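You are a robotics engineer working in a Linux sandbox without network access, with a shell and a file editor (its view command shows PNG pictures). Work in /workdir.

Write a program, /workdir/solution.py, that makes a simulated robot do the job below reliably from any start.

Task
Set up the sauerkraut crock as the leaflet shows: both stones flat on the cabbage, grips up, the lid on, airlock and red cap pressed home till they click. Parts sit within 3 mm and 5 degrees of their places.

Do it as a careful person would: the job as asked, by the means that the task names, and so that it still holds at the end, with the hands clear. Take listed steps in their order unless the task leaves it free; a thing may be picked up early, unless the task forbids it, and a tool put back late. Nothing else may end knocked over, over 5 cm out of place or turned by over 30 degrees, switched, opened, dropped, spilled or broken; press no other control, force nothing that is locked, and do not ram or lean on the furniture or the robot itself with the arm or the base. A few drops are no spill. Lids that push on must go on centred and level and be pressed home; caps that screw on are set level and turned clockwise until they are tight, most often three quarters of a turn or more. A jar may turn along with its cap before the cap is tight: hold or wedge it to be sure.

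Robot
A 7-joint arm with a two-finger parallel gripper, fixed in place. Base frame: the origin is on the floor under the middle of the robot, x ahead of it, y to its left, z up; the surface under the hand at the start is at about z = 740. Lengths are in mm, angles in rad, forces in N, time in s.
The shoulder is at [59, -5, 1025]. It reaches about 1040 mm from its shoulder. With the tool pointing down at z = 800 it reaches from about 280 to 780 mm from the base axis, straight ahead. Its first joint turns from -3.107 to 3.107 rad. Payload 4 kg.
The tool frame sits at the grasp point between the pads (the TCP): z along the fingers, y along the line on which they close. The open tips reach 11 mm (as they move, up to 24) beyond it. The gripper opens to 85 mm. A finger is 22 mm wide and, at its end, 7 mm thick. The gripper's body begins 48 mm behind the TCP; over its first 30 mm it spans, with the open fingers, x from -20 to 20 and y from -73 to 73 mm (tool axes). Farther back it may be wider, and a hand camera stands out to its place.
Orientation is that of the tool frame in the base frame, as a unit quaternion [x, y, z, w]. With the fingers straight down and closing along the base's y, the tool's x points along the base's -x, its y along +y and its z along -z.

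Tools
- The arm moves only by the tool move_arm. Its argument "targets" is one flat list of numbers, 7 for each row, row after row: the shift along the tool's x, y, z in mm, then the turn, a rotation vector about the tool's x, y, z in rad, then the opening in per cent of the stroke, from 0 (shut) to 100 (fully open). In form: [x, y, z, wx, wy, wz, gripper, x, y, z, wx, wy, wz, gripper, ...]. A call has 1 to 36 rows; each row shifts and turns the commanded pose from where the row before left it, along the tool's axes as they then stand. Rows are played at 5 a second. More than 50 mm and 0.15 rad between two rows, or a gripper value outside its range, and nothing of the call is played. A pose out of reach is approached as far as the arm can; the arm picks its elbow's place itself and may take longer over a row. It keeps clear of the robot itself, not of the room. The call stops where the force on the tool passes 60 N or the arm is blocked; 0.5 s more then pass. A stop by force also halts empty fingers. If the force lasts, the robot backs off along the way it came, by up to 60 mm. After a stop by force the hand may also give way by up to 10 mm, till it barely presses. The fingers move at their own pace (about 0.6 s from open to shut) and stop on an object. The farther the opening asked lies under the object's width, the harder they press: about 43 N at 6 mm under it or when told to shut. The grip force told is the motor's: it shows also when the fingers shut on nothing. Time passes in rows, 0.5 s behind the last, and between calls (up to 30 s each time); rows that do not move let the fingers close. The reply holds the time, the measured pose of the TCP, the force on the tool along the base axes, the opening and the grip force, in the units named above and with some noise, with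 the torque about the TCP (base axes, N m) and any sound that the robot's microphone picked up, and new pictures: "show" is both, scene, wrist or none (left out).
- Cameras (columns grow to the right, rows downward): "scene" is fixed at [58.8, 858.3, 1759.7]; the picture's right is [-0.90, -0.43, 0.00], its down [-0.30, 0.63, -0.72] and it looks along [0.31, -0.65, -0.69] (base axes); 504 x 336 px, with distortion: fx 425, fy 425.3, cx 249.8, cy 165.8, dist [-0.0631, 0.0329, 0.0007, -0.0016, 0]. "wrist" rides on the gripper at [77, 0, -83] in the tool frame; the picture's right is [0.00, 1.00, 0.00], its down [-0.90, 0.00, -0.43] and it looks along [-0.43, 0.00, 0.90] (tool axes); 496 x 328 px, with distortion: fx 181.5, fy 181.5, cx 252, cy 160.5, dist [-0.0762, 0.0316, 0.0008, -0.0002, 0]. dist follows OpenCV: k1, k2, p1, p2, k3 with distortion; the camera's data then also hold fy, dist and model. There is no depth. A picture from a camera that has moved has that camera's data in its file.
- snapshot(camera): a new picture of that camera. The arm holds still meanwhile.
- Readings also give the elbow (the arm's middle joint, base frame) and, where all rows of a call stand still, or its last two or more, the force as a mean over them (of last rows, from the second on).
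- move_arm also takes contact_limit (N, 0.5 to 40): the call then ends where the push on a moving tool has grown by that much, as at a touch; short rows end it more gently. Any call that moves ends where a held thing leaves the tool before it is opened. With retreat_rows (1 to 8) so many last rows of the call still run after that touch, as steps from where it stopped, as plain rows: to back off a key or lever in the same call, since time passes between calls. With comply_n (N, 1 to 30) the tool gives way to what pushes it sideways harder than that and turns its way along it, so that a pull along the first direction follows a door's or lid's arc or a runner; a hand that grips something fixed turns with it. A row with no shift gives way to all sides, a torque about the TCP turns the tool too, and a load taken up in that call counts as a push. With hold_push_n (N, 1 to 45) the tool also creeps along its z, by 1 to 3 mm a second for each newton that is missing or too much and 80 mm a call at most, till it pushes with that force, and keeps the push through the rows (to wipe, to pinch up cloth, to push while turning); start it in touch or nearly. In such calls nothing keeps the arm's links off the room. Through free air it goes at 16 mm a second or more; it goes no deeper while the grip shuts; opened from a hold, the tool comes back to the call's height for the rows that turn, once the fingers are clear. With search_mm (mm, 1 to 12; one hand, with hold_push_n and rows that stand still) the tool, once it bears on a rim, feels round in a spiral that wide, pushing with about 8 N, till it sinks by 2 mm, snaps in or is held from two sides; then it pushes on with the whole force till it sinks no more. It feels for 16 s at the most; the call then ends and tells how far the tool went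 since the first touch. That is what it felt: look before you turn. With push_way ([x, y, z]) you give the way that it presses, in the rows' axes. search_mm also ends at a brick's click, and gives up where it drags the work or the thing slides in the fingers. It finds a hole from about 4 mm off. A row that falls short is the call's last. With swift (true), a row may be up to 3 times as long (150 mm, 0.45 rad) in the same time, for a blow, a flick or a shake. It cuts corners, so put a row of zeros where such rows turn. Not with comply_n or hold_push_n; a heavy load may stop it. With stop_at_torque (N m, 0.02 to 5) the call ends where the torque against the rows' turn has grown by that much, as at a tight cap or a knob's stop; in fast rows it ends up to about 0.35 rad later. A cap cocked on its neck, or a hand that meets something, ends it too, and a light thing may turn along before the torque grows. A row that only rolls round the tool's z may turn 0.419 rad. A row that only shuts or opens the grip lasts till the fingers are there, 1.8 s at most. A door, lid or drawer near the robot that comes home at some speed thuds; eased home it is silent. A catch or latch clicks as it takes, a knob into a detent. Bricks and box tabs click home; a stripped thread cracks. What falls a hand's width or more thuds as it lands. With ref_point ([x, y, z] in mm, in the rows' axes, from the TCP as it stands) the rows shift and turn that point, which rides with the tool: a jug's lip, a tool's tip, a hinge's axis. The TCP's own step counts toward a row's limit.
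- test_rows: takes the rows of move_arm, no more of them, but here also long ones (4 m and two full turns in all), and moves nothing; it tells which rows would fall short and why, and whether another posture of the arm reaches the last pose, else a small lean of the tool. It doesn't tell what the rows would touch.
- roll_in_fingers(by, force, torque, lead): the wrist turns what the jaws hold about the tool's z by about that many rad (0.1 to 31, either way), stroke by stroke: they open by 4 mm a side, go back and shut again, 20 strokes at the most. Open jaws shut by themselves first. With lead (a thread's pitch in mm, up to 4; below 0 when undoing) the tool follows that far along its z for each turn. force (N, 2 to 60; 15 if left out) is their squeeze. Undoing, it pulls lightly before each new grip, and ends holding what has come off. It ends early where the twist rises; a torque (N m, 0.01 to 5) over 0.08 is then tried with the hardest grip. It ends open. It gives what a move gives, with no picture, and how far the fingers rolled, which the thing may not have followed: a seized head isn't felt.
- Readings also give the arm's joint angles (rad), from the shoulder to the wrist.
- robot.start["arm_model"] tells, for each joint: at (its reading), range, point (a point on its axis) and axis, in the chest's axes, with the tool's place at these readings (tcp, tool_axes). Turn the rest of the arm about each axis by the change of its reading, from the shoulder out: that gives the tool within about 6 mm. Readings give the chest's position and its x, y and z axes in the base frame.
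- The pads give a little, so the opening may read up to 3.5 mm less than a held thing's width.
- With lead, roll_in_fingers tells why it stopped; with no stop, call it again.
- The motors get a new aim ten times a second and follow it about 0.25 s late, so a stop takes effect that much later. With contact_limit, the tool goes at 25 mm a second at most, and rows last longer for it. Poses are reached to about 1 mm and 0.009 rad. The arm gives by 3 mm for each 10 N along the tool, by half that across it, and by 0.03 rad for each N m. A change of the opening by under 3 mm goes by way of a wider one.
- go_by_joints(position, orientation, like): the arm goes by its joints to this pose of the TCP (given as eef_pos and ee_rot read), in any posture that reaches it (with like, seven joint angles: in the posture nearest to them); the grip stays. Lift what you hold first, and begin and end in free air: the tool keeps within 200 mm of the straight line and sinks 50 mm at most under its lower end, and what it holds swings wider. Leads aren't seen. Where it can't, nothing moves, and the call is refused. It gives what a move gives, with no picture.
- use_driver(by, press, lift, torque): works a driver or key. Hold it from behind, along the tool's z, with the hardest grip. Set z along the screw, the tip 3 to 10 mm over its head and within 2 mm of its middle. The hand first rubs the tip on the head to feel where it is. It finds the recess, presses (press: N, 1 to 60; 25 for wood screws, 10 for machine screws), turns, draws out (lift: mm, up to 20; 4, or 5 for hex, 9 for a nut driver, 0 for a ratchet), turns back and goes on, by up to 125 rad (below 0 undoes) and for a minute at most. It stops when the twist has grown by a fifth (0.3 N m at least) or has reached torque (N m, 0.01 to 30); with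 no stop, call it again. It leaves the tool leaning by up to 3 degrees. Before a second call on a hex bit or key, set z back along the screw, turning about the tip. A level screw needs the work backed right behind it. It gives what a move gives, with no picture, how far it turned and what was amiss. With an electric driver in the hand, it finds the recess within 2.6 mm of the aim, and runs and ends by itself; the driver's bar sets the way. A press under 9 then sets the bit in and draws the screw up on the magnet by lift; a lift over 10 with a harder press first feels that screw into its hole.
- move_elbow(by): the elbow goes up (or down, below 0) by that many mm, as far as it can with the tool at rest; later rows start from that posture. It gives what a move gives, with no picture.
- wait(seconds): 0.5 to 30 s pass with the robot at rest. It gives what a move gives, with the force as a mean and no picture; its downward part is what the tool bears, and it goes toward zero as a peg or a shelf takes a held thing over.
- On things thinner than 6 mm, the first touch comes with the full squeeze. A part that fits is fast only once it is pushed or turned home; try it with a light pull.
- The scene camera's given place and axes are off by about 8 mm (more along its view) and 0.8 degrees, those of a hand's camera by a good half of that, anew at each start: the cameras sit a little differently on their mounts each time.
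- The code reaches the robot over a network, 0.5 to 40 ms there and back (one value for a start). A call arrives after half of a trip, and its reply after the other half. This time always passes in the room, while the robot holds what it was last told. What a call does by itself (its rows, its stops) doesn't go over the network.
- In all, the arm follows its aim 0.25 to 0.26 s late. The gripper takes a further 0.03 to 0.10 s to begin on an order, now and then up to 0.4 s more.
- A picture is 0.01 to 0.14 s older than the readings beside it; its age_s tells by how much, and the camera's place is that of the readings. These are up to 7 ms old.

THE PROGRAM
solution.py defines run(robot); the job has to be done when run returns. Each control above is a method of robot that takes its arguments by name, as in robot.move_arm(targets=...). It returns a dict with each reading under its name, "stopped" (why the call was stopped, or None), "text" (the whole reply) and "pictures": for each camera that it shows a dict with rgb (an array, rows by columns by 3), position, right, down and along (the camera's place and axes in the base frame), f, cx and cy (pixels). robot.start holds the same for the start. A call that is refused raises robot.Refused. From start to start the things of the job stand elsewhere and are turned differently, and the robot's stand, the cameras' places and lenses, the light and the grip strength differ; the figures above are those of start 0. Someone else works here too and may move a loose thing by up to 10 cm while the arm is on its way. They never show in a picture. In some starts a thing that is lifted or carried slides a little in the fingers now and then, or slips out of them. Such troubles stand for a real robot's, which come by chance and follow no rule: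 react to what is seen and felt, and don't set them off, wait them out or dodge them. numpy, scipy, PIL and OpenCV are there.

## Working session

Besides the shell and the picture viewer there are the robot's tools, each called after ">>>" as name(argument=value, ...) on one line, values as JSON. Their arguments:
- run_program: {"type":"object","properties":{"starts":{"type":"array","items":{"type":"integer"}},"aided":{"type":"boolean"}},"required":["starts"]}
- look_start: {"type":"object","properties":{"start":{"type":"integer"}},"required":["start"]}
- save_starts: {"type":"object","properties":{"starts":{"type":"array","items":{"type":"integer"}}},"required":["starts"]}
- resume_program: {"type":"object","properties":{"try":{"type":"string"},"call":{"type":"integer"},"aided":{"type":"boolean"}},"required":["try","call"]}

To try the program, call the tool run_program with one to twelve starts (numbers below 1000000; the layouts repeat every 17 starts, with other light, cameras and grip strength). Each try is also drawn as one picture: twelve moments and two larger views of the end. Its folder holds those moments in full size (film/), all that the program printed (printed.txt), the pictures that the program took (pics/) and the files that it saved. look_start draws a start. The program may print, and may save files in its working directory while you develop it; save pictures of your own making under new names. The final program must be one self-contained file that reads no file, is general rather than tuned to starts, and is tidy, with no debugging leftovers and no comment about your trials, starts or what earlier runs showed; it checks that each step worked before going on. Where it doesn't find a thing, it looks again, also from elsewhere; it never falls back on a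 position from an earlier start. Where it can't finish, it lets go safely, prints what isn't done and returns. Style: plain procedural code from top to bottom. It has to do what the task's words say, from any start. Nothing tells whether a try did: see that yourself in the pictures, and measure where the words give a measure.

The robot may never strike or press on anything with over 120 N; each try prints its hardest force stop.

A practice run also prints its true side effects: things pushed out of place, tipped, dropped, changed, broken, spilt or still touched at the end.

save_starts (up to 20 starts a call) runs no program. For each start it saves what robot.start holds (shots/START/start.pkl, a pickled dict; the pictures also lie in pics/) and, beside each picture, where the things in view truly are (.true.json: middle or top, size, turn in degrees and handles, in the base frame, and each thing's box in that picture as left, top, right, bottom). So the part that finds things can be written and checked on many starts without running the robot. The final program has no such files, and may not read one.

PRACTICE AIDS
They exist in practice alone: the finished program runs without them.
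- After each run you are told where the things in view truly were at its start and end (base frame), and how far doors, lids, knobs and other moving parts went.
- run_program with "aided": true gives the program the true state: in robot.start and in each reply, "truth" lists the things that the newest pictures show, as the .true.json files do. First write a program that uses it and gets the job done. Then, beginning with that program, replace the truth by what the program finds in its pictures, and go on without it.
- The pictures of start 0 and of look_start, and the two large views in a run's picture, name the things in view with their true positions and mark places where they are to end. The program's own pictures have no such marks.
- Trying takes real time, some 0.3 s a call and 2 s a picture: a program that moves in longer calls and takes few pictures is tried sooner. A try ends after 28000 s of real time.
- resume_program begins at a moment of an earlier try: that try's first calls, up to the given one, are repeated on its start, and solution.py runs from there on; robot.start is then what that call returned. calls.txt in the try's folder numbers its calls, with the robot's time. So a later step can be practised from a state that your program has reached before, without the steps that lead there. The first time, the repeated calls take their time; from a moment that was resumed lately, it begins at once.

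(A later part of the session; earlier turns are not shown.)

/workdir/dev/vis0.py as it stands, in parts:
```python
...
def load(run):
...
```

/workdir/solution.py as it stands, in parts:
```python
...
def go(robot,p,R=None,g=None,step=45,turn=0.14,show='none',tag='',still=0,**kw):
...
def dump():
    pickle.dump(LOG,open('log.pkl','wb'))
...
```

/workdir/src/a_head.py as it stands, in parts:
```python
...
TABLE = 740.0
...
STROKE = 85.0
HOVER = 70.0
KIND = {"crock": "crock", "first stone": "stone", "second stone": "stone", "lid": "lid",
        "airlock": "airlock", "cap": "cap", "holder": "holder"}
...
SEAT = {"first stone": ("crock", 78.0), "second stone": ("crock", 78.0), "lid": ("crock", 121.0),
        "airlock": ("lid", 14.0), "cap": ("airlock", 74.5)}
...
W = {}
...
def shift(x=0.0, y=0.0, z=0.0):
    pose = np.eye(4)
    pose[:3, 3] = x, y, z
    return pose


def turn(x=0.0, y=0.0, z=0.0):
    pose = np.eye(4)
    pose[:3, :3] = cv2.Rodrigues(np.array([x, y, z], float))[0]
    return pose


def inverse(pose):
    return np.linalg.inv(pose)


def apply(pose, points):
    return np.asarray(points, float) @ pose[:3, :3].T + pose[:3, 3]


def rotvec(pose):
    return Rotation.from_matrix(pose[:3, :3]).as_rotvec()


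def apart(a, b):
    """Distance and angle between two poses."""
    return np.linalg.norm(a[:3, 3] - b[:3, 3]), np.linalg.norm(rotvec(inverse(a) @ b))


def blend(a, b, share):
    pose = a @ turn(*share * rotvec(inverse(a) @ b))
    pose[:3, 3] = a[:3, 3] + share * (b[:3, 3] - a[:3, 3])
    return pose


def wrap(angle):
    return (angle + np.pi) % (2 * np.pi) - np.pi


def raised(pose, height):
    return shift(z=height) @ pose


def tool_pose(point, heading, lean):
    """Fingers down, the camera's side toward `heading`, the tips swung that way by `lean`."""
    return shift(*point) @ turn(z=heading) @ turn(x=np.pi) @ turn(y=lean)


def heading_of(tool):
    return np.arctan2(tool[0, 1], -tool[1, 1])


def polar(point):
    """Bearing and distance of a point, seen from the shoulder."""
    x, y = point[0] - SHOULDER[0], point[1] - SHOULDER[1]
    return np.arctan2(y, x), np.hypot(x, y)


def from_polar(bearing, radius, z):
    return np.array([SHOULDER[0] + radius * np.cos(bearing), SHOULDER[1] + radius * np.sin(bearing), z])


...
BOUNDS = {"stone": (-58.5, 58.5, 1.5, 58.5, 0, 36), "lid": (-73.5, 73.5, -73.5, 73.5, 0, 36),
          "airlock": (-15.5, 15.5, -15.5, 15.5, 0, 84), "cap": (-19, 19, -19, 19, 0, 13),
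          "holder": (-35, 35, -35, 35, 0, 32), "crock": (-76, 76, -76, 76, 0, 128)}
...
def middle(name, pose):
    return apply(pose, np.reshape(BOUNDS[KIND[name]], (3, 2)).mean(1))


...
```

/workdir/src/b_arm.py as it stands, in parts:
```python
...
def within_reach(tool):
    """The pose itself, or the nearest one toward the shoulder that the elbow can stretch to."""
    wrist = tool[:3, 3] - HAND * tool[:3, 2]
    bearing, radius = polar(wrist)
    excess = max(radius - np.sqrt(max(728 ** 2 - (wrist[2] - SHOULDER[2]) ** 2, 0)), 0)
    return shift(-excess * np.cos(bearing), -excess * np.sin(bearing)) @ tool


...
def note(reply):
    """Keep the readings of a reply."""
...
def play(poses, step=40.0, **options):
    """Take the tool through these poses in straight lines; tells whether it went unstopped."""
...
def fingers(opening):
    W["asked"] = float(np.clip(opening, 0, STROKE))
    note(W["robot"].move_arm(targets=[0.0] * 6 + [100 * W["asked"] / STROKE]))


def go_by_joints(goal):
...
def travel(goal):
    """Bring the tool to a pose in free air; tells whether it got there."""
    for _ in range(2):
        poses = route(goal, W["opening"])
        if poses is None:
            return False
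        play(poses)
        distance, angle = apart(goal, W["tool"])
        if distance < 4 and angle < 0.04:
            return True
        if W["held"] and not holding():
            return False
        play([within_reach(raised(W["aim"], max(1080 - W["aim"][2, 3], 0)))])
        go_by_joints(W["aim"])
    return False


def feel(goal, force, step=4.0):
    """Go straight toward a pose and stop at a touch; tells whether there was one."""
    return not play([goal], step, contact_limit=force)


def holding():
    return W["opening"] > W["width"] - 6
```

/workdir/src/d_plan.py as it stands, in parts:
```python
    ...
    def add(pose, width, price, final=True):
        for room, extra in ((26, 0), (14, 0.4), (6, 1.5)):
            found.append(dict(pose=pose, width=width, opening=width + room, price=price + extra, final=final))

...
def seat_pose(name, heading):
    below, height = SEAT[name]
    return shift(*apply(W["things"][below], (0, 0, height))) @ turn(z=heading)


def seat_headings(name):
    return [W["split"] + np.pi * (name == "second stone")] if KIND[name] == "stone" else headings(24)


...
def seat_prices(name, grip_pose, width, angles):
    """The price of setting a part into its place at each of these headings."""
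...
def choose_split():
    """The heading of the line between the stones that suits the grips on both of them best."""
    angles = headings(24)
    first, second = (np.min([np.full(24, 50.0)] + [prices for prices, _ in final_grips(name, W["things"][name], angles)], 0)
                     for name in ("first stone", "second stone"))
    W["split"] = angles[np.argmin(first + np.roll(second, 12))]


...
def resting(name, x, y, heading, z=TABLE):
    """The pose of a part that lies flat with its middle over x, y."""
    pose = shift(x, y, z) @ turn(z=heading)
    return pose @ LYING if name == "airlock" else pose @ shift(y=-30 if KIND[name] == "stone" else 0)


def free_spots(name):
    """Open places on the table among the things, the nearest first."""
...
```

```bash
cd /workdir/src; python3 - <<'E'
s=open('b_arm.py').read()
old=s[s.index('def feel('):s.index('def holding')]
new='''def feel(goal, force, step=4.0):
    """Go straight toward a pose and stop at a touch; tells whether there was one."""
    start = W["aim"]
    if play([goal], step, contact_limit=force):
        return False
    way = (goal - start)[:3, 3]
    W["aim"] = blend(start, goal, (W["tool"] - start)[:3, 3] @ way / max(way @ way, 1))
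    return True


def rise(height):
    """Go straight up, and toward the shoulder only where the arm is too short for that."""
    return play([within_reach(raised(W["aim"], part * height)) for part in (0.1, 0.3, 0.6, 1)], 25)


'''
s=s.replace(old,new).replace('''        play([within_reach(raised(W["aim"], max(1080 - W["aim"][2, 3], 0)))])
''','''        rise(max(1080 - W["aim"][2, 3], 10))
''')
open('b_arm.py','w').write(s)
E
cat > c_see.py <<'E'


# ---------------------------------------------------------------- pictures

def look():
    reply = note(W["robot"].snapshot(camera="wrist"))
    return dict(reply=reply)
E
cat > e_task.py <<'E'


# ---------------------------------------------------------------- finding things

def overlook(bearing, radius=540.0, z=1060.0):
    """A picture straight down on the table from this place, or None where the hand can't go."""
    if travel(within_reach(tool_pose(from_polar(bearing, radius, z), bearing, 0.5))):
        return look()
    return None


def survey():
    """Look over the table where the scene camera points, and find everything."""
    scene = W["robot"].start["pictures"]["scene"]
    aim = scene["position"] + scene["along"] * (TABLE - scene["position"][2]) / scene["along"][2]
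    W["bearing"] = bearing = polar(aim)[0]
    fingers(STROKE)
    rise(max(1090 - W["aim"][2, 3], 1))
    go_by_joints(tool_pose(from_polar(bearing, 480, 1090), bearing, 0.3))
    views = [overlook(bearing + side) for side in (-0.64, -0.32, 0, 0.32, 0.64)]
    views = [view for view in views if view]
    find_things(views)


def search(name):
    return False


# ---------------------------------------------------------------- picking up

def approach(name):
    """Put the open fingers round a part, following it if it gets moved. Returns the grip or None."""
    for _ in range(7):
        grip = choose_grip(name)
        if grip is None:
            return None
        W["things"][name] = grip["like"]
        W["width"] = grip["width"]
        fingers(grip["opening"])
        if not travel(raised(grip["like"] @ grip["pose"], HOVER)):
            continue
        if not relocate(name, look()):
            if not search(name):
                return None
            continue
        distance, angle = apart(W["things"][name] @ grip["pose"], grip["like"] @ grip["pose"])
        if distance > 12 or angle > 0.15:
            continue
        tool = W["things"][name] @ grip["pose"]
        play([raised(tool, HOVER - 15)])
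        feel(tool, 5)
        if abs(W["tool"][2, 3] - tool[2, 3]) < 3 and relocate(name, look(), 10):
            distance, angle = apart(W["things"][name] @ grip["pose"], W["tool"])
            if distance < 3.5 and angle < 0.1:
                return grip
        rise(HOVER)
        if not relocate(name, look()) and not search(name):
            return None
    return None


def pick(name):
    """Take a part and lift it. Returns the grip, or None where the hand is still empty."""
    grip = approach(name)
    if grip is None:
        return None
    slack = inverse(W["tool"]) @ W["things"][name] @ grip["pose"]
    W["in hand"] = shift(slack[0, 3], 0, slack[2, 3]) @ turn(y=rotvec(slack)[1]) @ inverse(grip["pose"])
    fingers(0)
    if abs(W["opening"] - grip["width"]) < 4:
        W["held"] = name
        W["done"].discard(name)
        rise(HOVER)
        if holding():
            return grip
    let_go(grip["opening"])
    return None


def let_go(opening):
    """Open the fingers and lift them clear."""
    if W["held"] and holding():
        W["things"][W["held"]] = W["tool"] @ W["in hand"]
    W["held"] = None
    fingers(opening)
    rise(HOVER)


def lay_down(pose):
    """Put the held part on the table at this pose."""
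    tool = pose @ inverse(W["in hand"])
    if travel(raised(tool, 45)):
        check_hand(look())
        tool = pose @ inverse(W["in hand"])
        play([raised(tool, 20)])
        feel(raised(tool, -5), 3, 2)
    let_go(W["width"] + 20)


# ---------------------------------------------------------------- putting in place

def seat_tool(name, heading):
    return seat_pose(name, heading) @ inverse(W["in hand"])


def line_up(name):
    """Hover with the held part, measuring it and its seat. Returns the tool pose that seats it."""
    below = SEAT[name][0]
    back, height = {"stone": (0, 80), "lid": (65, 60), "airlock": (0, 45), "cap": (45, 35)}[KIND[name]]
    for _ in range(5):
        angles = seat_headings(name)
        heading = angles[np.argmin(seat_prices(name, inverse(W["in hand"]), W["width"], angles))]
        goal = seat_tool(name, heading)
        way = heading_of(goal)
        if not travel(shift(-back * np.cos(way), -back * np.sin(way), height) @ goal) or not holding():
            return None
        view = look()
        check_hand(view)
        if not relocate(below, view):
            if not search(below):
                return None
            continue
        distance, angle = apart(goal, seat_tool(name, heading))
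        if distance < 8 and angle < 0.08:
            return seat_tool(name, heading)
    return None


def press(goal, force):
    """Push the held part down, then take the load off again."""
    feel(raised(goal, -force), force, 1)
    play([raised(W["aim"], W["tool"][2, 3] - W["aim"][2, 3])])


def insert(name):
    """Lower the held part into its place and press it home; tells whether it got there."""
    entry, force, step, slack = {"stone": (58, 4, 3, 2.5), "lid": (22, 5, 2, 2.5),
                                 "airlock": (28, 3, 1.2, 6), "cap": (16, 2.5, 0.8, 4)}[KIND[name]]
    for attempt in range(7):
        goal = line_up(name)
        if goal is None:
            return False
        play([raised(goal, W["aim"][2, 3] - goal[2, 3]), raised(goal, entry)], 15)
        clicks = W["clicks"]
        feel(raised(goal, -5), force, step)
        print(name, "stopped at", (W["tool"] - goal)[:3, 3], W["force"])
        if not holding():
            return False
        if W["tool"][2, 3] - goal[2, 3] < slack:
            if name == "lid":
                press(goal, 10)
            if name not in ("airlock", "cap"):
                return True
            for push in (12, 20, 30):
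                press(goal, push)
                if W["clicks"] > clicks:
                    return True
        rise(entry)
    return False


def in_place(name):
    if not relocate(name, look()):
        return False
    pose = W["things"][name]
    goal = seat_pose(name, seat_headings(name)[0])
    distance, angle = apart(pose, goal)
    print(name, "off by", distance, angle)
    return distance < 2.7 and (angle < 0.06 or KIND[name] != "stone")


def set_in_place(name):
    """Get one part into its place, starting over wherever a step fails."""
    for _ in range(6):
        grip = pick(name)
        if grip and "detour" in grip:
            lay_down(grip["detour"])
        elif grip:
            seated = insert(name)
            if seated or not holding():
                let_go(W["width"] + (11 if KIND[name] == "stone" else 26))
            else:
                spot = free_spots(name)[0]
                lay_down(resting(name, *spot, polar(spot)[0]))
            if seated and in_place(name):
                W["done"].add(name)
                return True
    return False


def run(robot):
    W.update({"robot": robot, "things": {}, "leaflet": np.zeros((0, 3)), "held": None, "done": set(),
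              "clicks": 0, "asked": STROKE})
    note(robot.start)
    W["aim"] = W["tool"]
    survey()
    choose_split()
    for name in SEAT:
        if not set_in_place(name):
            print("Not done:", name)
            break
    overlook(W["bearing"], 480)
E
cat > shim_log.py <<'E'


# ================= development shim
import pickle, time, traceback, types
np.set_printoptions(precision=1, suppress=True, linewidth=200)
LOG = []
_run = run
def run(robot):
    import inspect
    def wrapcall(fn):
        def call(**kw):
            r = getattr(robot, fn)(**kw)
            stack = [f.function for f in inspect.stack(0)[1:8]]
            e = {k: v for k, v in r.items() if k not in ('chest axes', 'chest position')}
            e.update(fn=fn, stack=stack, state=dict(things=dict(W.get('things', {})), held=W.get('held'), inhand=W.get('in hand'), done=set(W.get('done', ())), asked=W.get('asked'), mount=W.get('mount')), kw={k: v for k, v in kw.items() if k != 'targets'})
            LOG.append(e)
            heard = [l for l in r['text'].splitlines() if 'heard' in l or 'short' in l]
            if heard or (r['stopped'] and 'as was asked' not in r['stopped']):
                print('  !', len(LOG), r['time_s'], stack[:4], heard, str(r['stopped'])[:150], np.array(r['eef_pos']), r['opening'])
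            return r
        return call
    proxy = types.SimpleNamespace(start=robot.start, Refused=robot.Refused, **{f: wrapcall(f) for f in ('move_arm', 'snapshot', 'go_by_joints', 'wait')})
    t0 = time.process_time()
    try:
        _run(proxy)
    except Exception:
        print(traceback.format_exc()[-900:])
    finally:
        print('END done', sorted(W['done']), 't', LOG[-1]['time_s'], 'calls', len(LOG), 'pics', sum(e['fn'] == 'snapshot' for e in LOG), 'cpu %.0f' % (time.process_time() - t0))
        pickle.dump(dict(start=robot.start, log=LOG, leaflet=W['leaflet']), open('log.pkl', 'wb'))
E
cat > shim_truth.py <<'E'

TRUE = {"crock": "stoneware crock", "stone": "weighting stone", "lid": "crock lid", "airlock": "airlock", "cap": "red airlock cap", "holder": "airlock holder"}
def true_pose(name, t, old=None):
    c = np.array(t['centre']); yaw = np.radians(t['yaw']); k = KIND[name]
    if k == 'airlock' and t['tilt'] > 45: return resting(name, c[0], c[1], yaw + np.pi / 2)
    if k in ('lid', 'cap', 'crock', 'airlock'): yaw = 0 if old is None or abs(old[2, 2]) < .5 else np.arctan2(old[1, 0], old[0, 0])
    return shift(*c) @ turn(z=yaw) @ shift(*-np.reshape(BOUNDS[k], (3, 2)).mean(1))
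def find_things(views):
    T = [t for v in views for t in v['reply']['truth']]
    for name in KIND:
        for t in T:
            if t['name'] == TRUE[KIND[name]]:
                p = true_pose(name, t)
                if name != 'second stone' or apart(p, W['things']['first stone'])[0] > 20: W['things'][name] = p
    for t in T:
        if t['name'] == 'leaflet':
            P = np.array([(x, -96 + 193 * s, -133 + 265 * s) for x in np.linspace(-210, 210, 29) for s in np.linspace(0, 1, 23)])
            W['leaflet'] = apply(shift(*t['centre']) @ turn(z=np.radians(t['yaw'])), P)
    print('found', list(W['things']), len(W['leaflet']))
    W['work area'] = cv2.convexHull(np.float32([middle(n, p)[:2] for n, p in W['things'].items()]))
def relocate(name, view, reach=130):
    old = W['things'][name]
    P = [true_pose(name, t, old) for t in view['reply']['truth'] if t['name'] == TRUE[KIND[name]]]
    if not P: print('not in view', name); return True
    p = min(P, key=lambda p: np.linalg.norm(middle(name, p) - middle(name, old)))
    d = np.linalg.norm(middle(name, p) - middle(name, old))
    if d > 6: print('  moved', name, middle(name, old), middle(name, p))
    W['things'][name] = p
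    return True
def check_hand(view):
    name = W['held']; pose = W['tool'] @ W['in hand']; c = middle(name, pose)
    P = [t for t in view['reply']['truth'] if t['name'] == TRUE[KIND[name]]]
    if P:
        t = min(P, key=lambda t: np.linalg.norm(t['centre'] - c)); d = t['centre'] - c
        print('  in hand', name, W['tool'][:3, :3].T @ d, 'tilt', t['tilt'], 'op', W['opening'])
        W['in hand'] = inverse(W['tool']) @ shift(*d) @ pose
_choose = choose_grip
def choose_grip(name):
    t0 = time.process_time(); g = _choose(name)
    if g:
        tool = g['like'] @ g['pose']
        print(name, 'grip: rel %.0f lean %.0f w %.0f op %.0f' % (np.degrees(wrap(heading_of(tool) - polar(tool[:3, 3])[0])), np.degrees(np.arccos(-tool[2, 2].clip(-1, 1))), g['width'], g['opening']), 'detour' in g and middle(name, g['detour']), 'cpu %.1f' % (time.process_time() - t0))
    else: print(name, 'NO GRIP')
    return g
E
cat > build.sh <<'E'
cd /workdir/src
cat a_head.py b_arm.py c_see.py d_plan.py e_task.py > final.py
cat final.py "$@" > ../solution.py
E
sh build.sh shim_log.py shim_truth.py
cat > ../dev/fake.py <<'E'
# kinematic stand-in for the robot, to test the planner without the simulator
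import sys,json,pickle,types,numpy as np,importlib.util
from scipy.spatial.transform import Rotation as Ro
def loadsol(path='/workdir/solution.py'):
    sp=importlib.util.spec_from_file_location('sol',path); S=importlib.util.module_from_spec(sp); sp.loader.exec_module(S); return S
E
cd ..; python3 - <<'E'
import sys; sys.path.insert(0,'dev')
from fake import *
import time
S=loadsol(); W=S.W
for s in range(17):
    T=json.load(open(f'shots/{s}/pics/000_scene.true.json'))['things']+json.load(open(f'shots/{s}/pics/000_wrist.true.json'))['things']
    W.update({"things": {}, "leaflet": np.zeros((0, 3)), "held": None, "done": set()})
    print('==',s); S.find_things([dict(reply=dict(truth=T))])
    t=time.time(); S.choose_split(); print('split %.0f'%np.degrees(S.wrap(W['split']-S.polar(W['things']['crock'][:3,3])[0])),'%.1f'%(time.time()-t))
    for n in S.SEAT:
        S.choose_grip(n); W['things'][n]=S.seat_pose(n,S.seat_headings(n)[0])
E
```

```text
== 0
found ['crock', 'first stone', 'second stone', 'lid', 'airlock', 'cap'] 0
split -1 2.6
first stone grip: rel 23 lean 0 w 14 op 40 False cpu 0.2
second stone grip: rel -2 lean 0 w 14 op 40 False cpu 0.1
lid grip: rel -7 lean 10 w 39 op 65 False cpu 0.5
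airlock grip: rel 24 lean 0 w 31 op 57 [507.  333.  755.5] cpu 1.6
cap grip: rel -7 lean 10 w 38 op 64 False cpu 0.4
== 1
found ['crock', 'first stone', 'second stone', 'lid', 'airlock', 'cap'] 0
split -6 1.9
first stone grip: rel -0 lean 12 w 14 op 40 False cpu 0.1
second stone grip: rel 88 lean 0 w 14 op 40 False cpu 0.1
lid grip: rel -30 lean 10 w 39 op 65 False cpu 0.5
airlock grip: rel 31 lean 0 w 31 op 57 [494.   17.  755.5] cpu 1.3
cap grip: rel -103 lean 10 w 38 op 64 False cpu 0.5
== 2
found ['crock', 'first stone', 'second stone', 'lid', 'airlock', 'cap'] 0
split -177 2.1
first stone grip: rel -95 lean 0 w 14 op 40 False cpu 0.1
second stone grip: rel 25 lean 0 w 14 op 40 False cpu 0.1
lid grip: rel -2 lean 10 w 39 op 65 False cpu 0.5
airlock grip: rel 79 lean 45 w 31 op 57 False cpu 0.3
cap grip: rel 101 lean 30 w 38 op 64 False cpu 2.2
== 3
found ['crock', 'first stone', 'second stone', 'lid', 'airlock', 'cap', 'holder'] 0
split -179 2.6
first stone grip: rel 61 lean 0 w 14 op 40 False cpu 0.2
second stone grip: rel 11 lean 0 w 14 op 40 False cpu 0.1
lid grip: rel -4 lean 10 w 39 op 65 False cpu 0.7
airlock grip: rel -26 lean 0 w 31 op 57 [532.   54.  755.5] cpu 1.4
cap grip: rel 55 lean 20 w 38 op 64 False cpu 0.7
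== 4
found ['crock', 'first stone', 'second stone', 'lid', 'airlock', 'cap'] 0
split -178 2.0
first stone grip: rel 108 lean 0 w 14 op 40 False cpu 0.2
second stone grip: rel -11 lean 0 w 14 op 40 False cpu 0.1
lid grip: rel 5 lean 10 w 39 op 65 False cpu 0.3
airlock grip: rel 25 lean 0 w 31 op 57 [562.  152.  755.5] cpu 1.9
cap grip: rel -101 lean 10 w 38 op 64 False cpu 0.9
== 5
found ['crock', 'first stone', 'second stone', 'lid', 'airlock', 'cap'] 0
split 177 3.2
first stone grip: rel -33 lean 0 w 14 op 40 False cpu 0.1
second stone grip: rel -134 lean 0 w 14 op 40 False cpu 0.2
lid grip: rel -7 lean 10 w 39 op 65 False cpu 0.8
airlock grip: rel -70 lean 45 w 31 op 57 False cpu 0.4
cap NO GRIP
== 6
found ['crock', 'first stone', 'second stone', 'lid', 'airlock', 'cap', 'holder'] 0
split 73 1.4
first stone grip: rel 4 lean 12 w 41 op 67 False cpu 0.0
second stone grip: rel 22 lean 0 w 14 op 40 False cpu 0.1
lid grip: rel 7 lean 10 w 39 op 65 False cpu 0.7
airlock grip: rel 16 lean 0 w 31 op 57 [527.   -4.  755.5] cpu 1.6
cap grip: rel -55 lean 10 w 38 op 64 False cpu 0.6
== 7
found ['crock', 'first stone', 'second stone', 'lid', 'airlock', 'cap'] 0
split 176 2.4
first stone grip: rel -24 lean 0 w 14 op 40 False cpu 0.1
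second stone grip: rel 54 lean 0 w 14 op 40 False cpu 0.1
lid grip: rel 59 lean 10 w 39 op 65 False cpu 0.5
airlock grip: rel 8 lean 15 w 31 op 57 [677.  162.  755.5] cpu 1.2
cap grip: rel -6 lean 20 w 38 op 64 False cpu 0.2
== 8
found ['crock', 'first stone', 'second stone', 'lid', 'airlock', 'cap'] 0
split -15 1.6
first stone grip: rel 8 lean 12 w 14 op 40 False cpu 0.1
second stone grip: rel -103 lean 0 w 14 op 40 False cpu 0.1
lid grip: rel 1 lean 30 w 39 op 65 False cpu 0.1
airlock grip: rel 60 lean 15 w 31 op 57 [323.  577.  755.5] cpu 1.1
cap NO GRIP
== 9
found ['crock', 'first stone', 'second stone', 'lid', 'airlock', 'cap'] 0
split 98 1.6
first stone grip: rel -18 lean 12 w 41 op 67 False cpu 0.1
second stone grip: rel -39 lean 0 w 14 op 40 False cpu 0.1
lid grip: rel 5 lean 20 w 39 op 65 False cpu 0.2
airlock grip: rel -125 lean 38 w 31 op 57 False cpu 0.2
cap grip: rel -67 lean 0 w 38 op 64 False cpu 1.8
== 10
found ['crock', 'first stone', 'second stone', 'lid', 'airlock', 'cap', 'holder'] 0
split -7 2.7
first stone grip: rel 31 lean 0 w 14 op 40 False cpu 0.1
second stone grip: rel -15 lean 0 w 14 op 40 False cpu 0.2
lid grip: rel -7 lean 10 w 39 op 65 False cpu 0.9
airlock grip: rel -44 lean 45 w 31 op 57 False cpu 0.5
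cap grip: rel -5 lean 0 w 38 op 64 False cpu 1.5
== 11
found ['crock', 'first stone', 'second stone', 'lid', 'airlock', 'cap'] 0
split 30 1.3
first stone grip: rel -14 lean 24 w 41 op 67 False cpu 0.0
second stone grip: rel 6 lean 0 w 14 op 40 False cpu 0.1
lid grip: rel 4 lean 10 w 39 op 65 False cpu 0.4
airlock grip: rel -58 lean 15 w 31 op 57 [226.  596.  755.5] cpu 1.7
cap grip: rel 3 lean 10 w 38 op 64 False cpu 0.8
== 12
found ['crock', 'first stone', 'second stone', 'lid', 'airlock', 'cap', 'holder'] 0
split 124 3.0
first stone grip: rel 27 lean 0 w 14 op 40 False cpu 0.2
second stone grip: rel -28 lean 0 w 14 op 40 False cpu 0.2
lid grip: rel 4 lean 20 w 39 op 65 False cpu 0.2
airlock grip: rel 55 lean 38 w 31 op 57 False cpu 0.3
cap grip: rel 0 lean 10 w 38 op 64 False cpu 0.4
== 13
found ['crock', 'first stone', 'second stone', 'lid', 'airlock', 'cap'] 0
split 177 1.9
first stone grip: rel -76 lean 0 w 14 op 40 False cpu 0.1
second stone grip: rel -36 lean 0 w 14 op 40 False cpu 0.1
lid grip: rel 5 lean 10 w 39 op 65 False cpu 0.3
airlock grip: rel 2 lean 0 w 31 op 57 [ 38.  510.  755.5] cpu 1.5
cap grip: rel -6 lean 20 w 38 op 64 False cpu 0.1
== 14
found ['crock', 'first stone', 'second stone', 'lid', 'airlock', 'cap'] 0
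split 173 2.4
first stone grip: rel -47 lean 0 w 14 op 40 False cpu 0.1
second stone grip: rel -10 lean 0 w 14 op 40 False cpu 0.1
lid grip: rel -1 lean 10 w 39 op 65 False cpu 0.5
airlock grip: rel -22 lean 15 w 31 op 57 [635.  274.  755.5] cpu 1.4
cap grip: rel -6 lean 10 w 38 op 64 False cpu 0.7
== 15
found ['crock', 'first stone', 'second stone', 'lid', 'airlock', 'cap'] 0
split -4 2.2
first stone grip: rel -28 lean 0 w 14 op 40 False cpu 0.1
second stone grip: rel -104 lean 0 w 14 op 40 False cpu 0.1
lid grip: rel -4 lean 20 w 39 op 65 False cpu 0.2
airlock grip: rel -36 lean 38 w 31 op 57 False cpu 0.1
cap grip: rel 4 lean 10 w 38 op 64 False cpu 0.2
== 16
found ['crock', 'first stone', 'second stone', 'lid', 'airlock', 'cap'] 0
split -157 1.6
first stone grip: rel -13 lean 12 w 14 op 40 False cpu 0.0
second stone grip: rel -54 lean 0 w 14 op 40 False cpu 0.1
lid grip: rel -5 lean 10 w 39 op 65 False cpu 0.5
airlock grip: rel 68 lean 45 w 31 op 57 False cpu 0.3
cap grip: rel -3 lean 20 w 38 op 64 False cpu 0.2
```

>>> run_program(starts=[3,2], aided=true)

```text
start 3: the program crashed; ended at 14 s after 5 calls; force stops 0; side effects: none; picture: runs/012_start3/film.png
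truly, at the start (base frame, mm): stoneware crock middle [656.0, -176.0, 804.0], turned 5.0 degrees; weighting stone middle [488.0, -35.0, 758.0], turned 6.0 degrees; weighting stone middle [413.0, -288.0, 758.0], turned -158.0 degrees; crock lid middle [694.0, 41.0, 758.0], turned -104.0 degrees; airlock middle [532.0, 84.0, 756.0], turned -105.0 degrees; red airlock cap middle [730.0, -312.0, 746.0], turned 79.0 degrees; airlock holder middle [600.0, 195.0, 756.0], turned -90.0 degrees
truly, at the end (base frame, mm): stoneware crock middle [656.0, -176.0, 804.0], turned 5.0 degrees; weighting stone middle [488.0, -35.0, 758.0], turned 6.0 degrees; weighting stone middle [413.0, -288.0, 758.0], turned -158.0 degrees; crock lid middle [694.0, 41.0, 758.0], turned -104.0 degrees; airlock middle [532.0, 84.0, 756.0], turned -105.0 degrees; red airlock cap middle [730.0, -312.0, 746.0], turned 79.0 degrees
Traceback (most recent call last):
  File "solution.py", line 758, in run
    _run(proxy)
    ~~~~^^^^^^^
  File "solution.py", line 727, in run
    survey()
    ~~~~~~^^
  File "solution.py", line 551, in survey
    views = [overlook(bearing + side) for side in (-0.64, -0.32, 0, 0.32, 0.64)]
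             ~~~~~~~~^^^^^^^^^^^^^^^^
  File "solution.py", line 539, in overlook
    return look()
  File "solution.py", line 381, in look
    reply = note(W["robot"].snapshot(camera="wrist"))
  File "solution.py", line 293, in note
    W["tool"] = shift(*reply["eef_pos"])
                       ~~~~~^^^^^^^^^^^
KeyError: 'eef_pos'

Traceback (most recent call last):
  File "solution.py", line 762, in run
    print('END done', sorted(W['done']), 't', LOG[-1]['time_s'], 'calls', len(LOG), 'pics', sum(e['fn'] == 'snapshot' for e in LOG), 'cpu %.0f' % (time.process_time() - t0))
                                              ~~~~~~~^^^^^^^^^^
KeyError: 'time_s'

start 2: the program crashed; ended at 13 s after 5 calls; force stops 0; side effects: none; picture: runs/012_start2/film.png
truly, at the start (base frame, mm): stoneware crock middle [703.0, -37.0, 804.0], turned 89.0 degrees; weighting stone middle [519.0, 150.0, 758.0], turned 43.0 degrees; weighting stone middle [718.0, -196.0, 758.0], turned 68.0 degrees; crock lid middle [735.0, 206.0, 758.0], turned -90.0 degrees; airlock middle [517.0, 386.0, 756.0], turned 27.0 degrees; red airlock cap middle [583.0, -87.0, 746.0], turned 25.0 degrees
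truly, at the end (base frame, mm): stoneware crock middle [703.0, -37.0, 804.0], turned 89.0 degrees; weighting stone middle [519.0, 150.0, 758.0], turned 43.0 degrees; weighting stone middle [718.0, -196.0, 758.0], turned 68.0 degrees; crock lid middle [735.0, 206.0, 758.0], turned -90.0 degrees; airlock middle [517.0, 386.0, 756.0], turned 27.0 degrees; red airlock cap middle [583.0, -87.0, 746.0], turned 25.0 degrees
Traceback (most recent call last):
  File "solution.py", line 758, in run
    _run(proxy)
    ~~~~^^^^^^^
  File "solution.py", line 727, in run
    survey()
    ~~~~~~^^
  File "solution.py", line 551, in survey
    views = [overlook(bearing + side) for side in (-0.64, -0.32, 0, 0.32, 0.64)]
             ~~~~~~~~^^^^^^^^^^^^^^^^
  File "solution.py", line 539, in overlook
    return look()
  File "solution.py", line 381, in look
    reply = note(W["robot"].snapshot(camera="wrist"))
  File "solution.py", line 293, in note
    W["tool"] = shift(*reply["eef_pos"])
                       ~~~~~^^^^^^^^^^^
KeyError: 'eef_pos'

Traceback (most recent call last):
  File "solution.py", line 762, in run
    print('END done', sorted(W['done']), 't', LOG[-1]['time_s'], 'calls', len(LOG), 'pics', sum(e['fn'] == 'snapshot' for e in LOG), 'cpu %.0f' % (time.process_time() - t0))
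                                              ~~~~~~~^^^^^^^^^^
KeyError: 'time_s'
```

```bash
cd /workdir/src
cat > c_see.py <<'E'


# ---------------------------------------------------------------- pictures

def look():
    reply = note(W["robot"].move_arm(targets=[0.0] * 6 + [100 * W["asked"] / STROKE], show="wrist"))
    return dict(reply=reply)
E
sed -i "s/sum(e\['fn'\] == 'snapshot' for e in LOG)/sum(bool(e.get('pictures')) for e in LOG)/" shim_log.py; sh build.sh shim_log.py shim_truth.py
```

```text
(no output)
```

>>> run_program(starts=[3,2], aided=true)

```text
start 3: the program ran to its end; ended at 256 s after 136 calls; force stops 0; side effects: none; picture: runs/013_start3/film.png
truly, at the start (base frame, mm): stoneware crock middle [656.0, -176.0, 804.0], turned 5.0 degrees; weighting stone middle [488.0, -35.0, 758.0], turned 6.0 degrees; weighting stone middle [413.0, -288.0, 758.0], turned -158.0 degrees; crock lid middle [694.0, 41.0, 758.0], turned -104.0 degrees; airlock middle [532.0, 84.0, 756.0], turned -105.0 degrees; red airlock cap middle [730.0, -312.0, 746.0], turned 79.0 degrees; airlock holder middle [600.0, 195.0, 756.0], turned -90.0 degrees
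truly, at the end (base frame, mm): stoneware crock middle [656.0, -176.0, 804.0], turned 5.0 degrees; crock lid middle [658.0, -177.0, 879.0], turned -120.0 degrees; airlock middle [658.0, -177.0, 917.0], turned 149.0 degrees; red airlock cap middle [730.0, -312.0, 746.0], turned 79.0 degrees; airlock holder middle [600.0, 195.0, 756.0], turned -90.0 degrees
9  0.5  1.7]
  ! 88 177.3 ['play', 'feel', 'press', 'insert'] ['heard: snap'] stopped in row 11: the force on the tool changed by as much as was asked; the commanded pose now lies on the row's line, as far along as the tool got [ 651.5 -187.4  933.8] 32.1
airlock off by 1.0 2.0909803958669886
cap grip: rel 55 lean 20 w 38 op 64 False cpu 0.7
cap grip: rel 55 lean 20 w 38 op 64 False cpu 0.7
cap grip: rel 55 lean 20 w 38 op 64 False cpu 0.7
cap grip: rel 55 lean 20 w 38 op 64 False cpu 0.7
cap grip: rel 55 lean 20 w 38 op 64 False cpu 0.7
cap grip: rel 55 lean 20 w 38 op 64 False cpu 0.7
cap grip: rel 55 lean 20 w 38 op 64 False cpu 0.7
cap grip: rel 55 lean 20 w 38 op 64 False cpu 0.5
cap grip: rel 55 lean 20 w 38 op 64 False cpu 0.5
cap grip: rel 55 lean 20 w 38 op 64 False cpu 0.5
cap grip: rel 55 lean 20 w 38 op 64 False cpu 0.7
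cap grip: rel 55 lean 20 w 38 op 64 False cpu 0.7
cap grip: rel 55 lean 20 w 38 op 64 False cpu 0.7
cap grip: rel 55 lean 20 w 38 op 64 False cpu 0.7
cap grip: rel 55 lean 20 w 38 op 64 False cpu 0.7
cap grip: rel 55 lean 20 w 38 op 64 False cpu 0.7
cap grip: rel 55 lean 20 w 38 op 64 False cpu 0.7
cap grip: rel 55 lean 20 w 38 op 64 False cpu 0.8
cap grip: rel 55 lean 20 w 38 op 64 False cpu 0.7
cap grip: rel 55 lean 20 w 38 op 64 False cpu 0.6
cap grip: rel 55 lean 20 w 38 op 64 False cpu 0.6
cap grip: rel 55 lean 20 w 38 op 64 False cpu 0.6
cap grip: rel 55 lean 20 w 38 op 64 False cpu 0.8
cap grip: rel 55 lean 20 w 38 op 64 False cpu 0.7
cap grip: rel 55 lean 20 w 38 op 64 False cpu 0.7
cap grip: rel 55 lean 20 w 38 op 64 False cpu 0.7
cap grip: rel 55 lean 20 w 38 op 64 False cpu 0.7
cap grip: rel 55 lean 20 w 38 op 64 False cpu 0.7
cap grip: rel 55 lean 20 w 38 op 64 False cpu 0.8
cap grip: rel 55 lean 20 w 38 op 64 False cpu 0.7
cap grip: rel 55 lean 20 w 38 op 64 False cpu 0.8
cap grip: rel 55 lean 20 w 38 op 64 False cpu 0.7
cap grip: rel 55 lean 20 w 38 op 64 False cpu 0.7
cap grip: rel 55 lean 20 w 38 op 64 False cpu 0.7
cap grip: rel 55 lean 20 w 38 op 64 False cpu 0.7
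cap grip: rel 55 lean 20 w 38 op 64 False cpu 0.7
cap grip: rel 55 lean 20 w 38 op 64 False cpu 0.8
cap grip: rel 55 lean 20 w 38 op 64 False cpu 0.7
cap grip: rel 55 lean 20 w 38 op 64 False cpu 0.7
cap grip: rel 55 lean 20 w 38 op 64 False cpu 0.7
cap grip: rel 55 lean 20 w 38 op 64 False cpu 0.7
cap grip: rel 55 lean 20 w 38 op 64 False cpu 0.7
Not done: cap
END done ['airlock', 'first stone', 'lid', 'second stone'] t 255.5 calls 136 pics 25 cpu 41

start 2: the program ran to its end; ended at 319 s after 137 calls; force stops 0; side effects: none; picture: runs/013_start2/film.png
truly, at the start (base frame, mm): stoneware crock middle [703.0, -37.0, 804.0], turned 89.0 degrees; weighting stone middle [519.0, 150.0, 758.0], turned 43.0 degrees; weighting stone middle [718.0, -196.0, 758.0], turned 68.0 degrees; crock lid middle [735.0, 206.0, 758.0], turned -90.0 degrees; airlock middle [517.0, 386.0, 756.0], turned 27.0 degrees; red airlock cap middle [583.0, -87.0, 746.0], turned 25.0 degrees
truly, at the end (base frame, mm): stoneware crock middle [703.0, -37.0, 804.0], turned 89.0 degrees; crock lid middle [703.0, -36.0, 879.0], turned -108.0 degrees; airlock middle [703.0, -36.0, 917.0], turned 164.0 degrees; red airlock cap middle [583.0, -87.0, 746.0], turned 25.0 degrees; airlock holder middle [600.0, 345.0, 756.0], turned -90.0 degrees
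28: the force on the tool changed by as much as was asked; the commanded pose now lies on the row's line, as far along as the tool got [700.6 -46.  935.9] 32.0
airlock stopped at [ 0.  -0.  -0.3] [ 0.7 -0.7 -1.8]
airlock off by 1.0 1.8297546417398984
cap grip: rel 101 lean 30 w 38 op 64 False cpu 1.8
cap grip: rel 101 lean 30 w 38 op 64 False cpu 2.2
cap grip: rel 101 lean 30 w 38 op 64 False cpu 1.9
cap grip: rel 101 lean 30 w 38 op 64 False cpu 2.2
cap grip: rel 101 lean 30 w 38 op 64 False cpu 2.3
cap grip: rel 101 lean 30 w 38 op 64 False cpu 1.7
cap grip: rel 101 lean 30 w 38 op 64 False cpu 2.3
cap grip: rel 101 lean 30 w 38 op 64 False cpu 2.1
cap grip: rel 101 lean 30 w 38 op 64 False cpu 1.7
cap grip: rel 101 lean 30 w 38 op 64 False cpu 2.4
cap grip: rel 101 lean 30 w 38 op 64 False cpu 2.3
cap grip: rel 101 lean 30 w 38 op 64 False cpu 2.3
cap grip: rel 101 lean 30 w 38 op 64 False cpu 2.2
cap grip: rel 101 lean 30 w 38 op 64 False cpu 2.1
cap grip: rel 101 lean 30 w 38 op 64 False cpu 2.3
cap grip: rel 101 lean 30 w 38 op 64 False cpu 2.3
cap grip: rel 101 lean 30 w 38 op 64 False cpu 2.4
cap grip: rel 101 lean 30 w 38 op 64 False cpu 2.1
cap grip: rel 101 lean 30 w 38 op 64 False cpu 2.1
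cap grip: rel 101 lean 30 w 38 op 64 False cpu 2.2
cap grip: rel 101 lean 30 w 38 op 64 False cpu 2.2
cap grip: rel 101 lean 30 w 38 op 64 False cpu 1.9
cap grip: rel 101 lean 30 w 38 op 64 False cpu 2.2
cap grip: rel 101 lean 30 w 38 op 64 False cpu 2.2
cap grip: rel 101 lean 30 w 38 op 64 False cpu 2.2
cap grip: rel 101 lean 30 w 38 op 64 False cpu 2.2
cap grip: rel 101 lean 30 w 38 op 64 False cpu 2.2
cap grip: rel 101 lean 30 w 38 op 64 False cpu 2.2
cap grip: rel 101 lean 30 w 38 op 64 False cpu 2.2
cap grip: rel 101 lean 30 w 38 op 64 False cpu 2.4
cap grip: rel 101 lean 30 w 38 op 64 False cpu 2.2
cap grip: rel 101 lean 30 w 38 op 64 False cpu 2.4
cap grip: rel 101 lean 30 w 38 op 64 False cpu 2.2
cap grip: rel 101 lean 30 w 38 op 64 False cpu 2.3
cap grip: rel 101 lean 30 w 38 op 64 False cpu 2.1
cap grip: rel 101 lean 30 w 38 op 64 False cpu 2.1
cap grip: rel 101 lean 30 w 38 op 64 False cpu 2.3
cap grip: rel 101 lean 30 w 38 op 64 False cpu 2.2
cap grip: rel 101 lean 30 w 38 op 64 False cpu 2.2
cap grip: rel 101 lean 30 w 38 op 64 False cpu 2.1
cap grip: rel 101 lean 30 w 38 op 64 False cpu 1.9
cap grip: rel 101 lean 30 w 38 op 64 False cpu 2.3
Not done: cap
END done ['airlock', 'first stone', 'lid', 'second stone'] t 318.8 calls 137 pics 25 cpu 104
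```

```bash
cd /workdir; ls src runs | head -40; for s in 3 2; do grep -v "^cap grip" runs/013_start$s/printed.txt | cut -c1-220; echo; done
```

```text
runs:
002_start1
003_start4
004_start1
005_start7
006_start9
007_start3
008_start3
009_start3
010_start3
011_start3
012_start2
012_start3
013_start2
013_start3

src:
a_head.py
b_arm.py
build.sh
c_see.py
d_plan.py
e_task.py
final.py
shim_log.py
shim_truth.py
found ['crock', 'first stone', 'second stone', 'lid', 'airlock', 'cap', 'holder'] 667
first stone grip: rel 61 lean 0 w 14 op 40 False cpu 0.2
  in hand first stone [ 1.  -1.1  0.5] tilt 0 op 14.2
first stone stopped at [-0.   0.  -0.3] [-0.5 -0.4 -2.1]
first stone off by 0.23647538521206618 0.0
second stone grip: rel 11 lean 0 w 14 op 40 False cpu 0.1
  in hand second stone [-0.1  0.9  0.1] tilt 0 op 14.0
second stone stopped at [ 0.3 -0.5  0.1] [-0.1  0.3 -2.2]
second stone off by 0.23647538521206618 5.407584757988268e-17
lid grip: rel -4 lean 10 w 39 op 65 False cpu 0.9
  in hand lid [ 0.5 -0.2  0.3] tilt 0 op 38.7
lid stopped at [ 1.3 -0.6  0. ] [-0.6 -0.2 -2.9]
lid off by 1.4142135623730951 0.25958176869438726
airlock grip: rel -26 lean 0 w 31 op 57 [532.   54.  755.5] cpu 1.4
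  in hand airlock [0.1 0.5 0.3] tilt 90 op 31.5
airlock grip: rel 92 lean 38 w 31 op 57 False cpu 0.2
  in hand airlock [ 0.3  0.2 -0.1] tilt 0 op 32.1
airlock stopped at [0.6 0.  1.2] [-0.9  0.5  1.7]
  ! 88 177.3 ['play', 'feel', 'press', 'insert'] ['heard: snap'] stopped in row 11: the force on the tool changed by as much as was asked; the commanded pose now lies on the row's line, as far along as the tool got [ 651
airlock off by 1.0 2.0909803958669886
Not done: cap
END done ['airlock', 'first stone', 'lid', 'second stone'] t 255.5 calls 136 pics 25 cpu 41

found ['crock', 'first stone', 'second stone', 'lid', 'airlock', 'cap', 'holder'] 667
first stone grip: rel -95 lean 0 w 14 op 40 False cpu 0.1
  in hand first stone [ 0.1 -0.3 -0.2] tilt 0 op 14.2
first stone stopped at [ 0.2 -0.3  0.5] [ 0.4  0.3 -3. ]
first stone off by 0.0 0.0
second stone grip: rel 25 lean 0 w 14 op 40 False cpu 0.2
  in hand second stone [-0.   0.9  0.4] tilt 0 op 13.7
second stone stopped at [ 0.2  0.3 -0.2] [-0.2  0.8 -2.4]
second stone off by 0.0 2.4492935982947064e-16
lid grip: rel -2 lean 10 w 39 op 65 False cpu 0.7
  in hand lid [-0.2  0.1  0.5] tilt 0 op 37.9
lid stopped at [ 1.6 -0.  -0. ] [ 0.8  0.7 -1.7]
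lid off by 0.0 0.004159691341111728
airlock grip: rel 78 lean 0 w 31 op 57 [487.  236.  755.5] cpu 2.3
  in hand airlock [ 0.1 -0.4 -0.1] tilt 90 op 31.5
airlock grip: rel 92 lean 45 w 31 op 57 False cpu 0.4
  in hand airlock [ 0.4 -0.  -0.8] tilt 0 op 32.0
  ! 88 176.8 ['play', 'feel', 'insert', 'set_in_place'] ['heard: snap'] stopped in row 28: the force on the tool changed by as much as was asked; the commanded pose now lies on the row's line, as far along as the tool go
airlock stopped at [ 0.  -0.  -0.3] [ 0.7 -0.7 -1.8]
airlock off by 1.0 1.8297546417398984
Not done: cap
END done ['airlock', 'first stone', 'lid', 'second stone'] t 318.8 calls 137 pics 25 cpu 104
```

View /workdir/runs/013_start3/film.png

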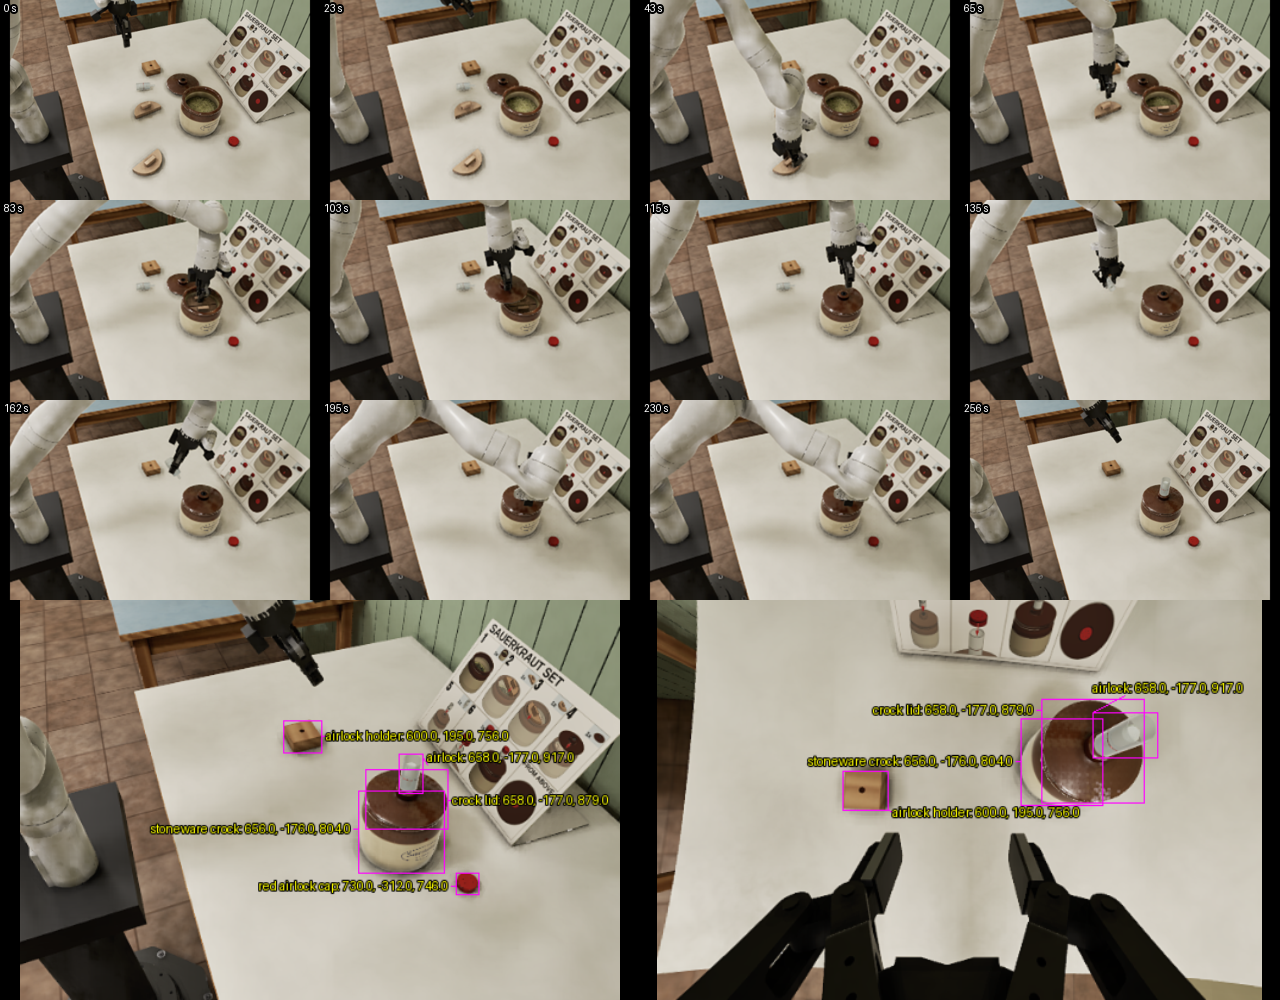

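```bash
cd /workdir/src; cat > shim_probe.py <<'E'

def _run(robot):
    W.update({"robot": robot, "things": {}, "leaflet": np.zeros((0, 3)), "held": None, "done": set(), "clicks": 0, "asked": STROKE})
    note(robot.start); W["aim"] = W["tool"]
    def crock():
        r = robot.snapshot(camera='scene'); LOG.pop()
        return np.array([t['centre'] for t in r['truth'] if t['name'] == 'stoneware crock'][0])
    c = crock()
    go_by_joints(tool_pose((c[0], c[1] + 200, 1050), 0, 0))
    for h, op, zs in ((90, 60, (766, 785, 805)), (65, 60, (766,)), (45, 60, (766,)), (45, 44, (766,)), (25, 60, (766,)), (0, 85, (766, 825, 850)), (0, 60, (766, 810, 825, 850)), (0, 40, (766, 825, 850)), (-90, 60, (766, 785)), (-45, 60, (766,))):
        fingers(op)
        for z in zs:
            P = lambda d: tool_pose((c[0], c[1] + 76 + d, z), np.radians(h), 0)
            far = 125 if h < 0 else 85
            play([tool_pose((c[0], c[1] + 215, z), heading_of(W['aim']), 0), P(139), P(far)])
            hit = feel(P(15), 3, 2); c = crock()
            W['things'] = {'crock': shift(c[0], c[1], TABLE)}
            print(h, op, 'rim at %.0f' % (z - 868), hit, 'extent %.1f' % (np.hypot(*(W['tool'][:2, 3] - c[:2])) - 76), c[:2])
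    play([P(139)]); rise(200)
E
sh build.sh shim_log.py shim_probe.py
```

```text
(no output)
```

>>> run_program(starts=[16], aided=true)

```text
start 16: the program ran to its end; ended at 154 s after 75 calls; force stops 0; side effects: none; picture: runs/014_start16/film.png
truly, at the start (base frame, mm): stoneware crock middle [473.0, -172.0, 804.0], turned 72.0 degrees; weighting stone middle [664.0, -190.0, 758.0], turned -72.0 degrees; weighting stone middle [643.0, -420.0, 758.0], turned 132.0 degrees; crock lid middle [698.0, 54.0, 758.0], turned -93.0 degrees; airlock middle [664.0, 211.0, 756.0], turned -4.0 degrees; red airlock cap middle [815.0, -166.0, 746.0], turned 45.0 degrees
truly, at the end (base frame, mm): stoneware crock middle [537.0, 37.0, 804.0], turned 64.0 degrees; weighting stone middle [664.0, -190.0, 758.0], turned -72.0 degrees; weighting stone middle [643.0, -420.0, 758.0], turned 132.0 degrees; crock lid middle [698.0, 54.0, 758.0], turned -93.0 degrees; airlock middle [664.0, 211.0, 756.0], turned -4.0 degrees; red airlock cap middle [815.0, -166.0, 746.0], turned 45.0 degrees; airlock holder middle [600.0, 195.0, 756.0], turned -90.0 degrees
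90 60 rim at -102 True extent 50.0 [ 473. -172.]
90 60 rim at -83 True extent 47.6 [ 473. -172.]
90 60 rim at -63 False extent 13.7 [ 473. -172.]
65 60 rim at -102 True extent 50.6 [ 473. -172.]
45 60 rim at -102 True extent 43.4 [ 473. -172.]
45 44 rim at -102 True extent 42.2 [ 473. -172.]
25 60 rim at -102 True extent 61.7 [ 473. -172.]
0 85 rim at -102 True extent 74.0 [ 474. -175.]
0 85 rim at -43 True extent 71.3 [ 474. -175.]
0 85 rim at -18 True extent 53.5 [ 474. -175.]
0 60 rim at -102 True extent 66.4 [ 474. -175.]
0 60 rim at -58 True extent 62.3 [ 474. -175.]
0 60 rim at -43 True extent 59.6 [ 474. -175.]
0 60 rim at -18 True extent 42.0 [ 474. -175.]
0 40 rim at -102 True extent 65.1 [ 474. -175.]
0 40 rim at -43 True extent 54.5 [ 474. -175.]
0 40 rim at -18 True extent 34.6 [ 474. -175.]
-90 60 rim at -102 True extent 92.0 [ 474. -179.]
-90 60 rim at -83 True extent 15.8 [ 474. -179.]
-45 60 rim at -102 True extent 25.1 [502. -71.]
END done [] t 153.5 calls 54 pics 0 cpu 1
```

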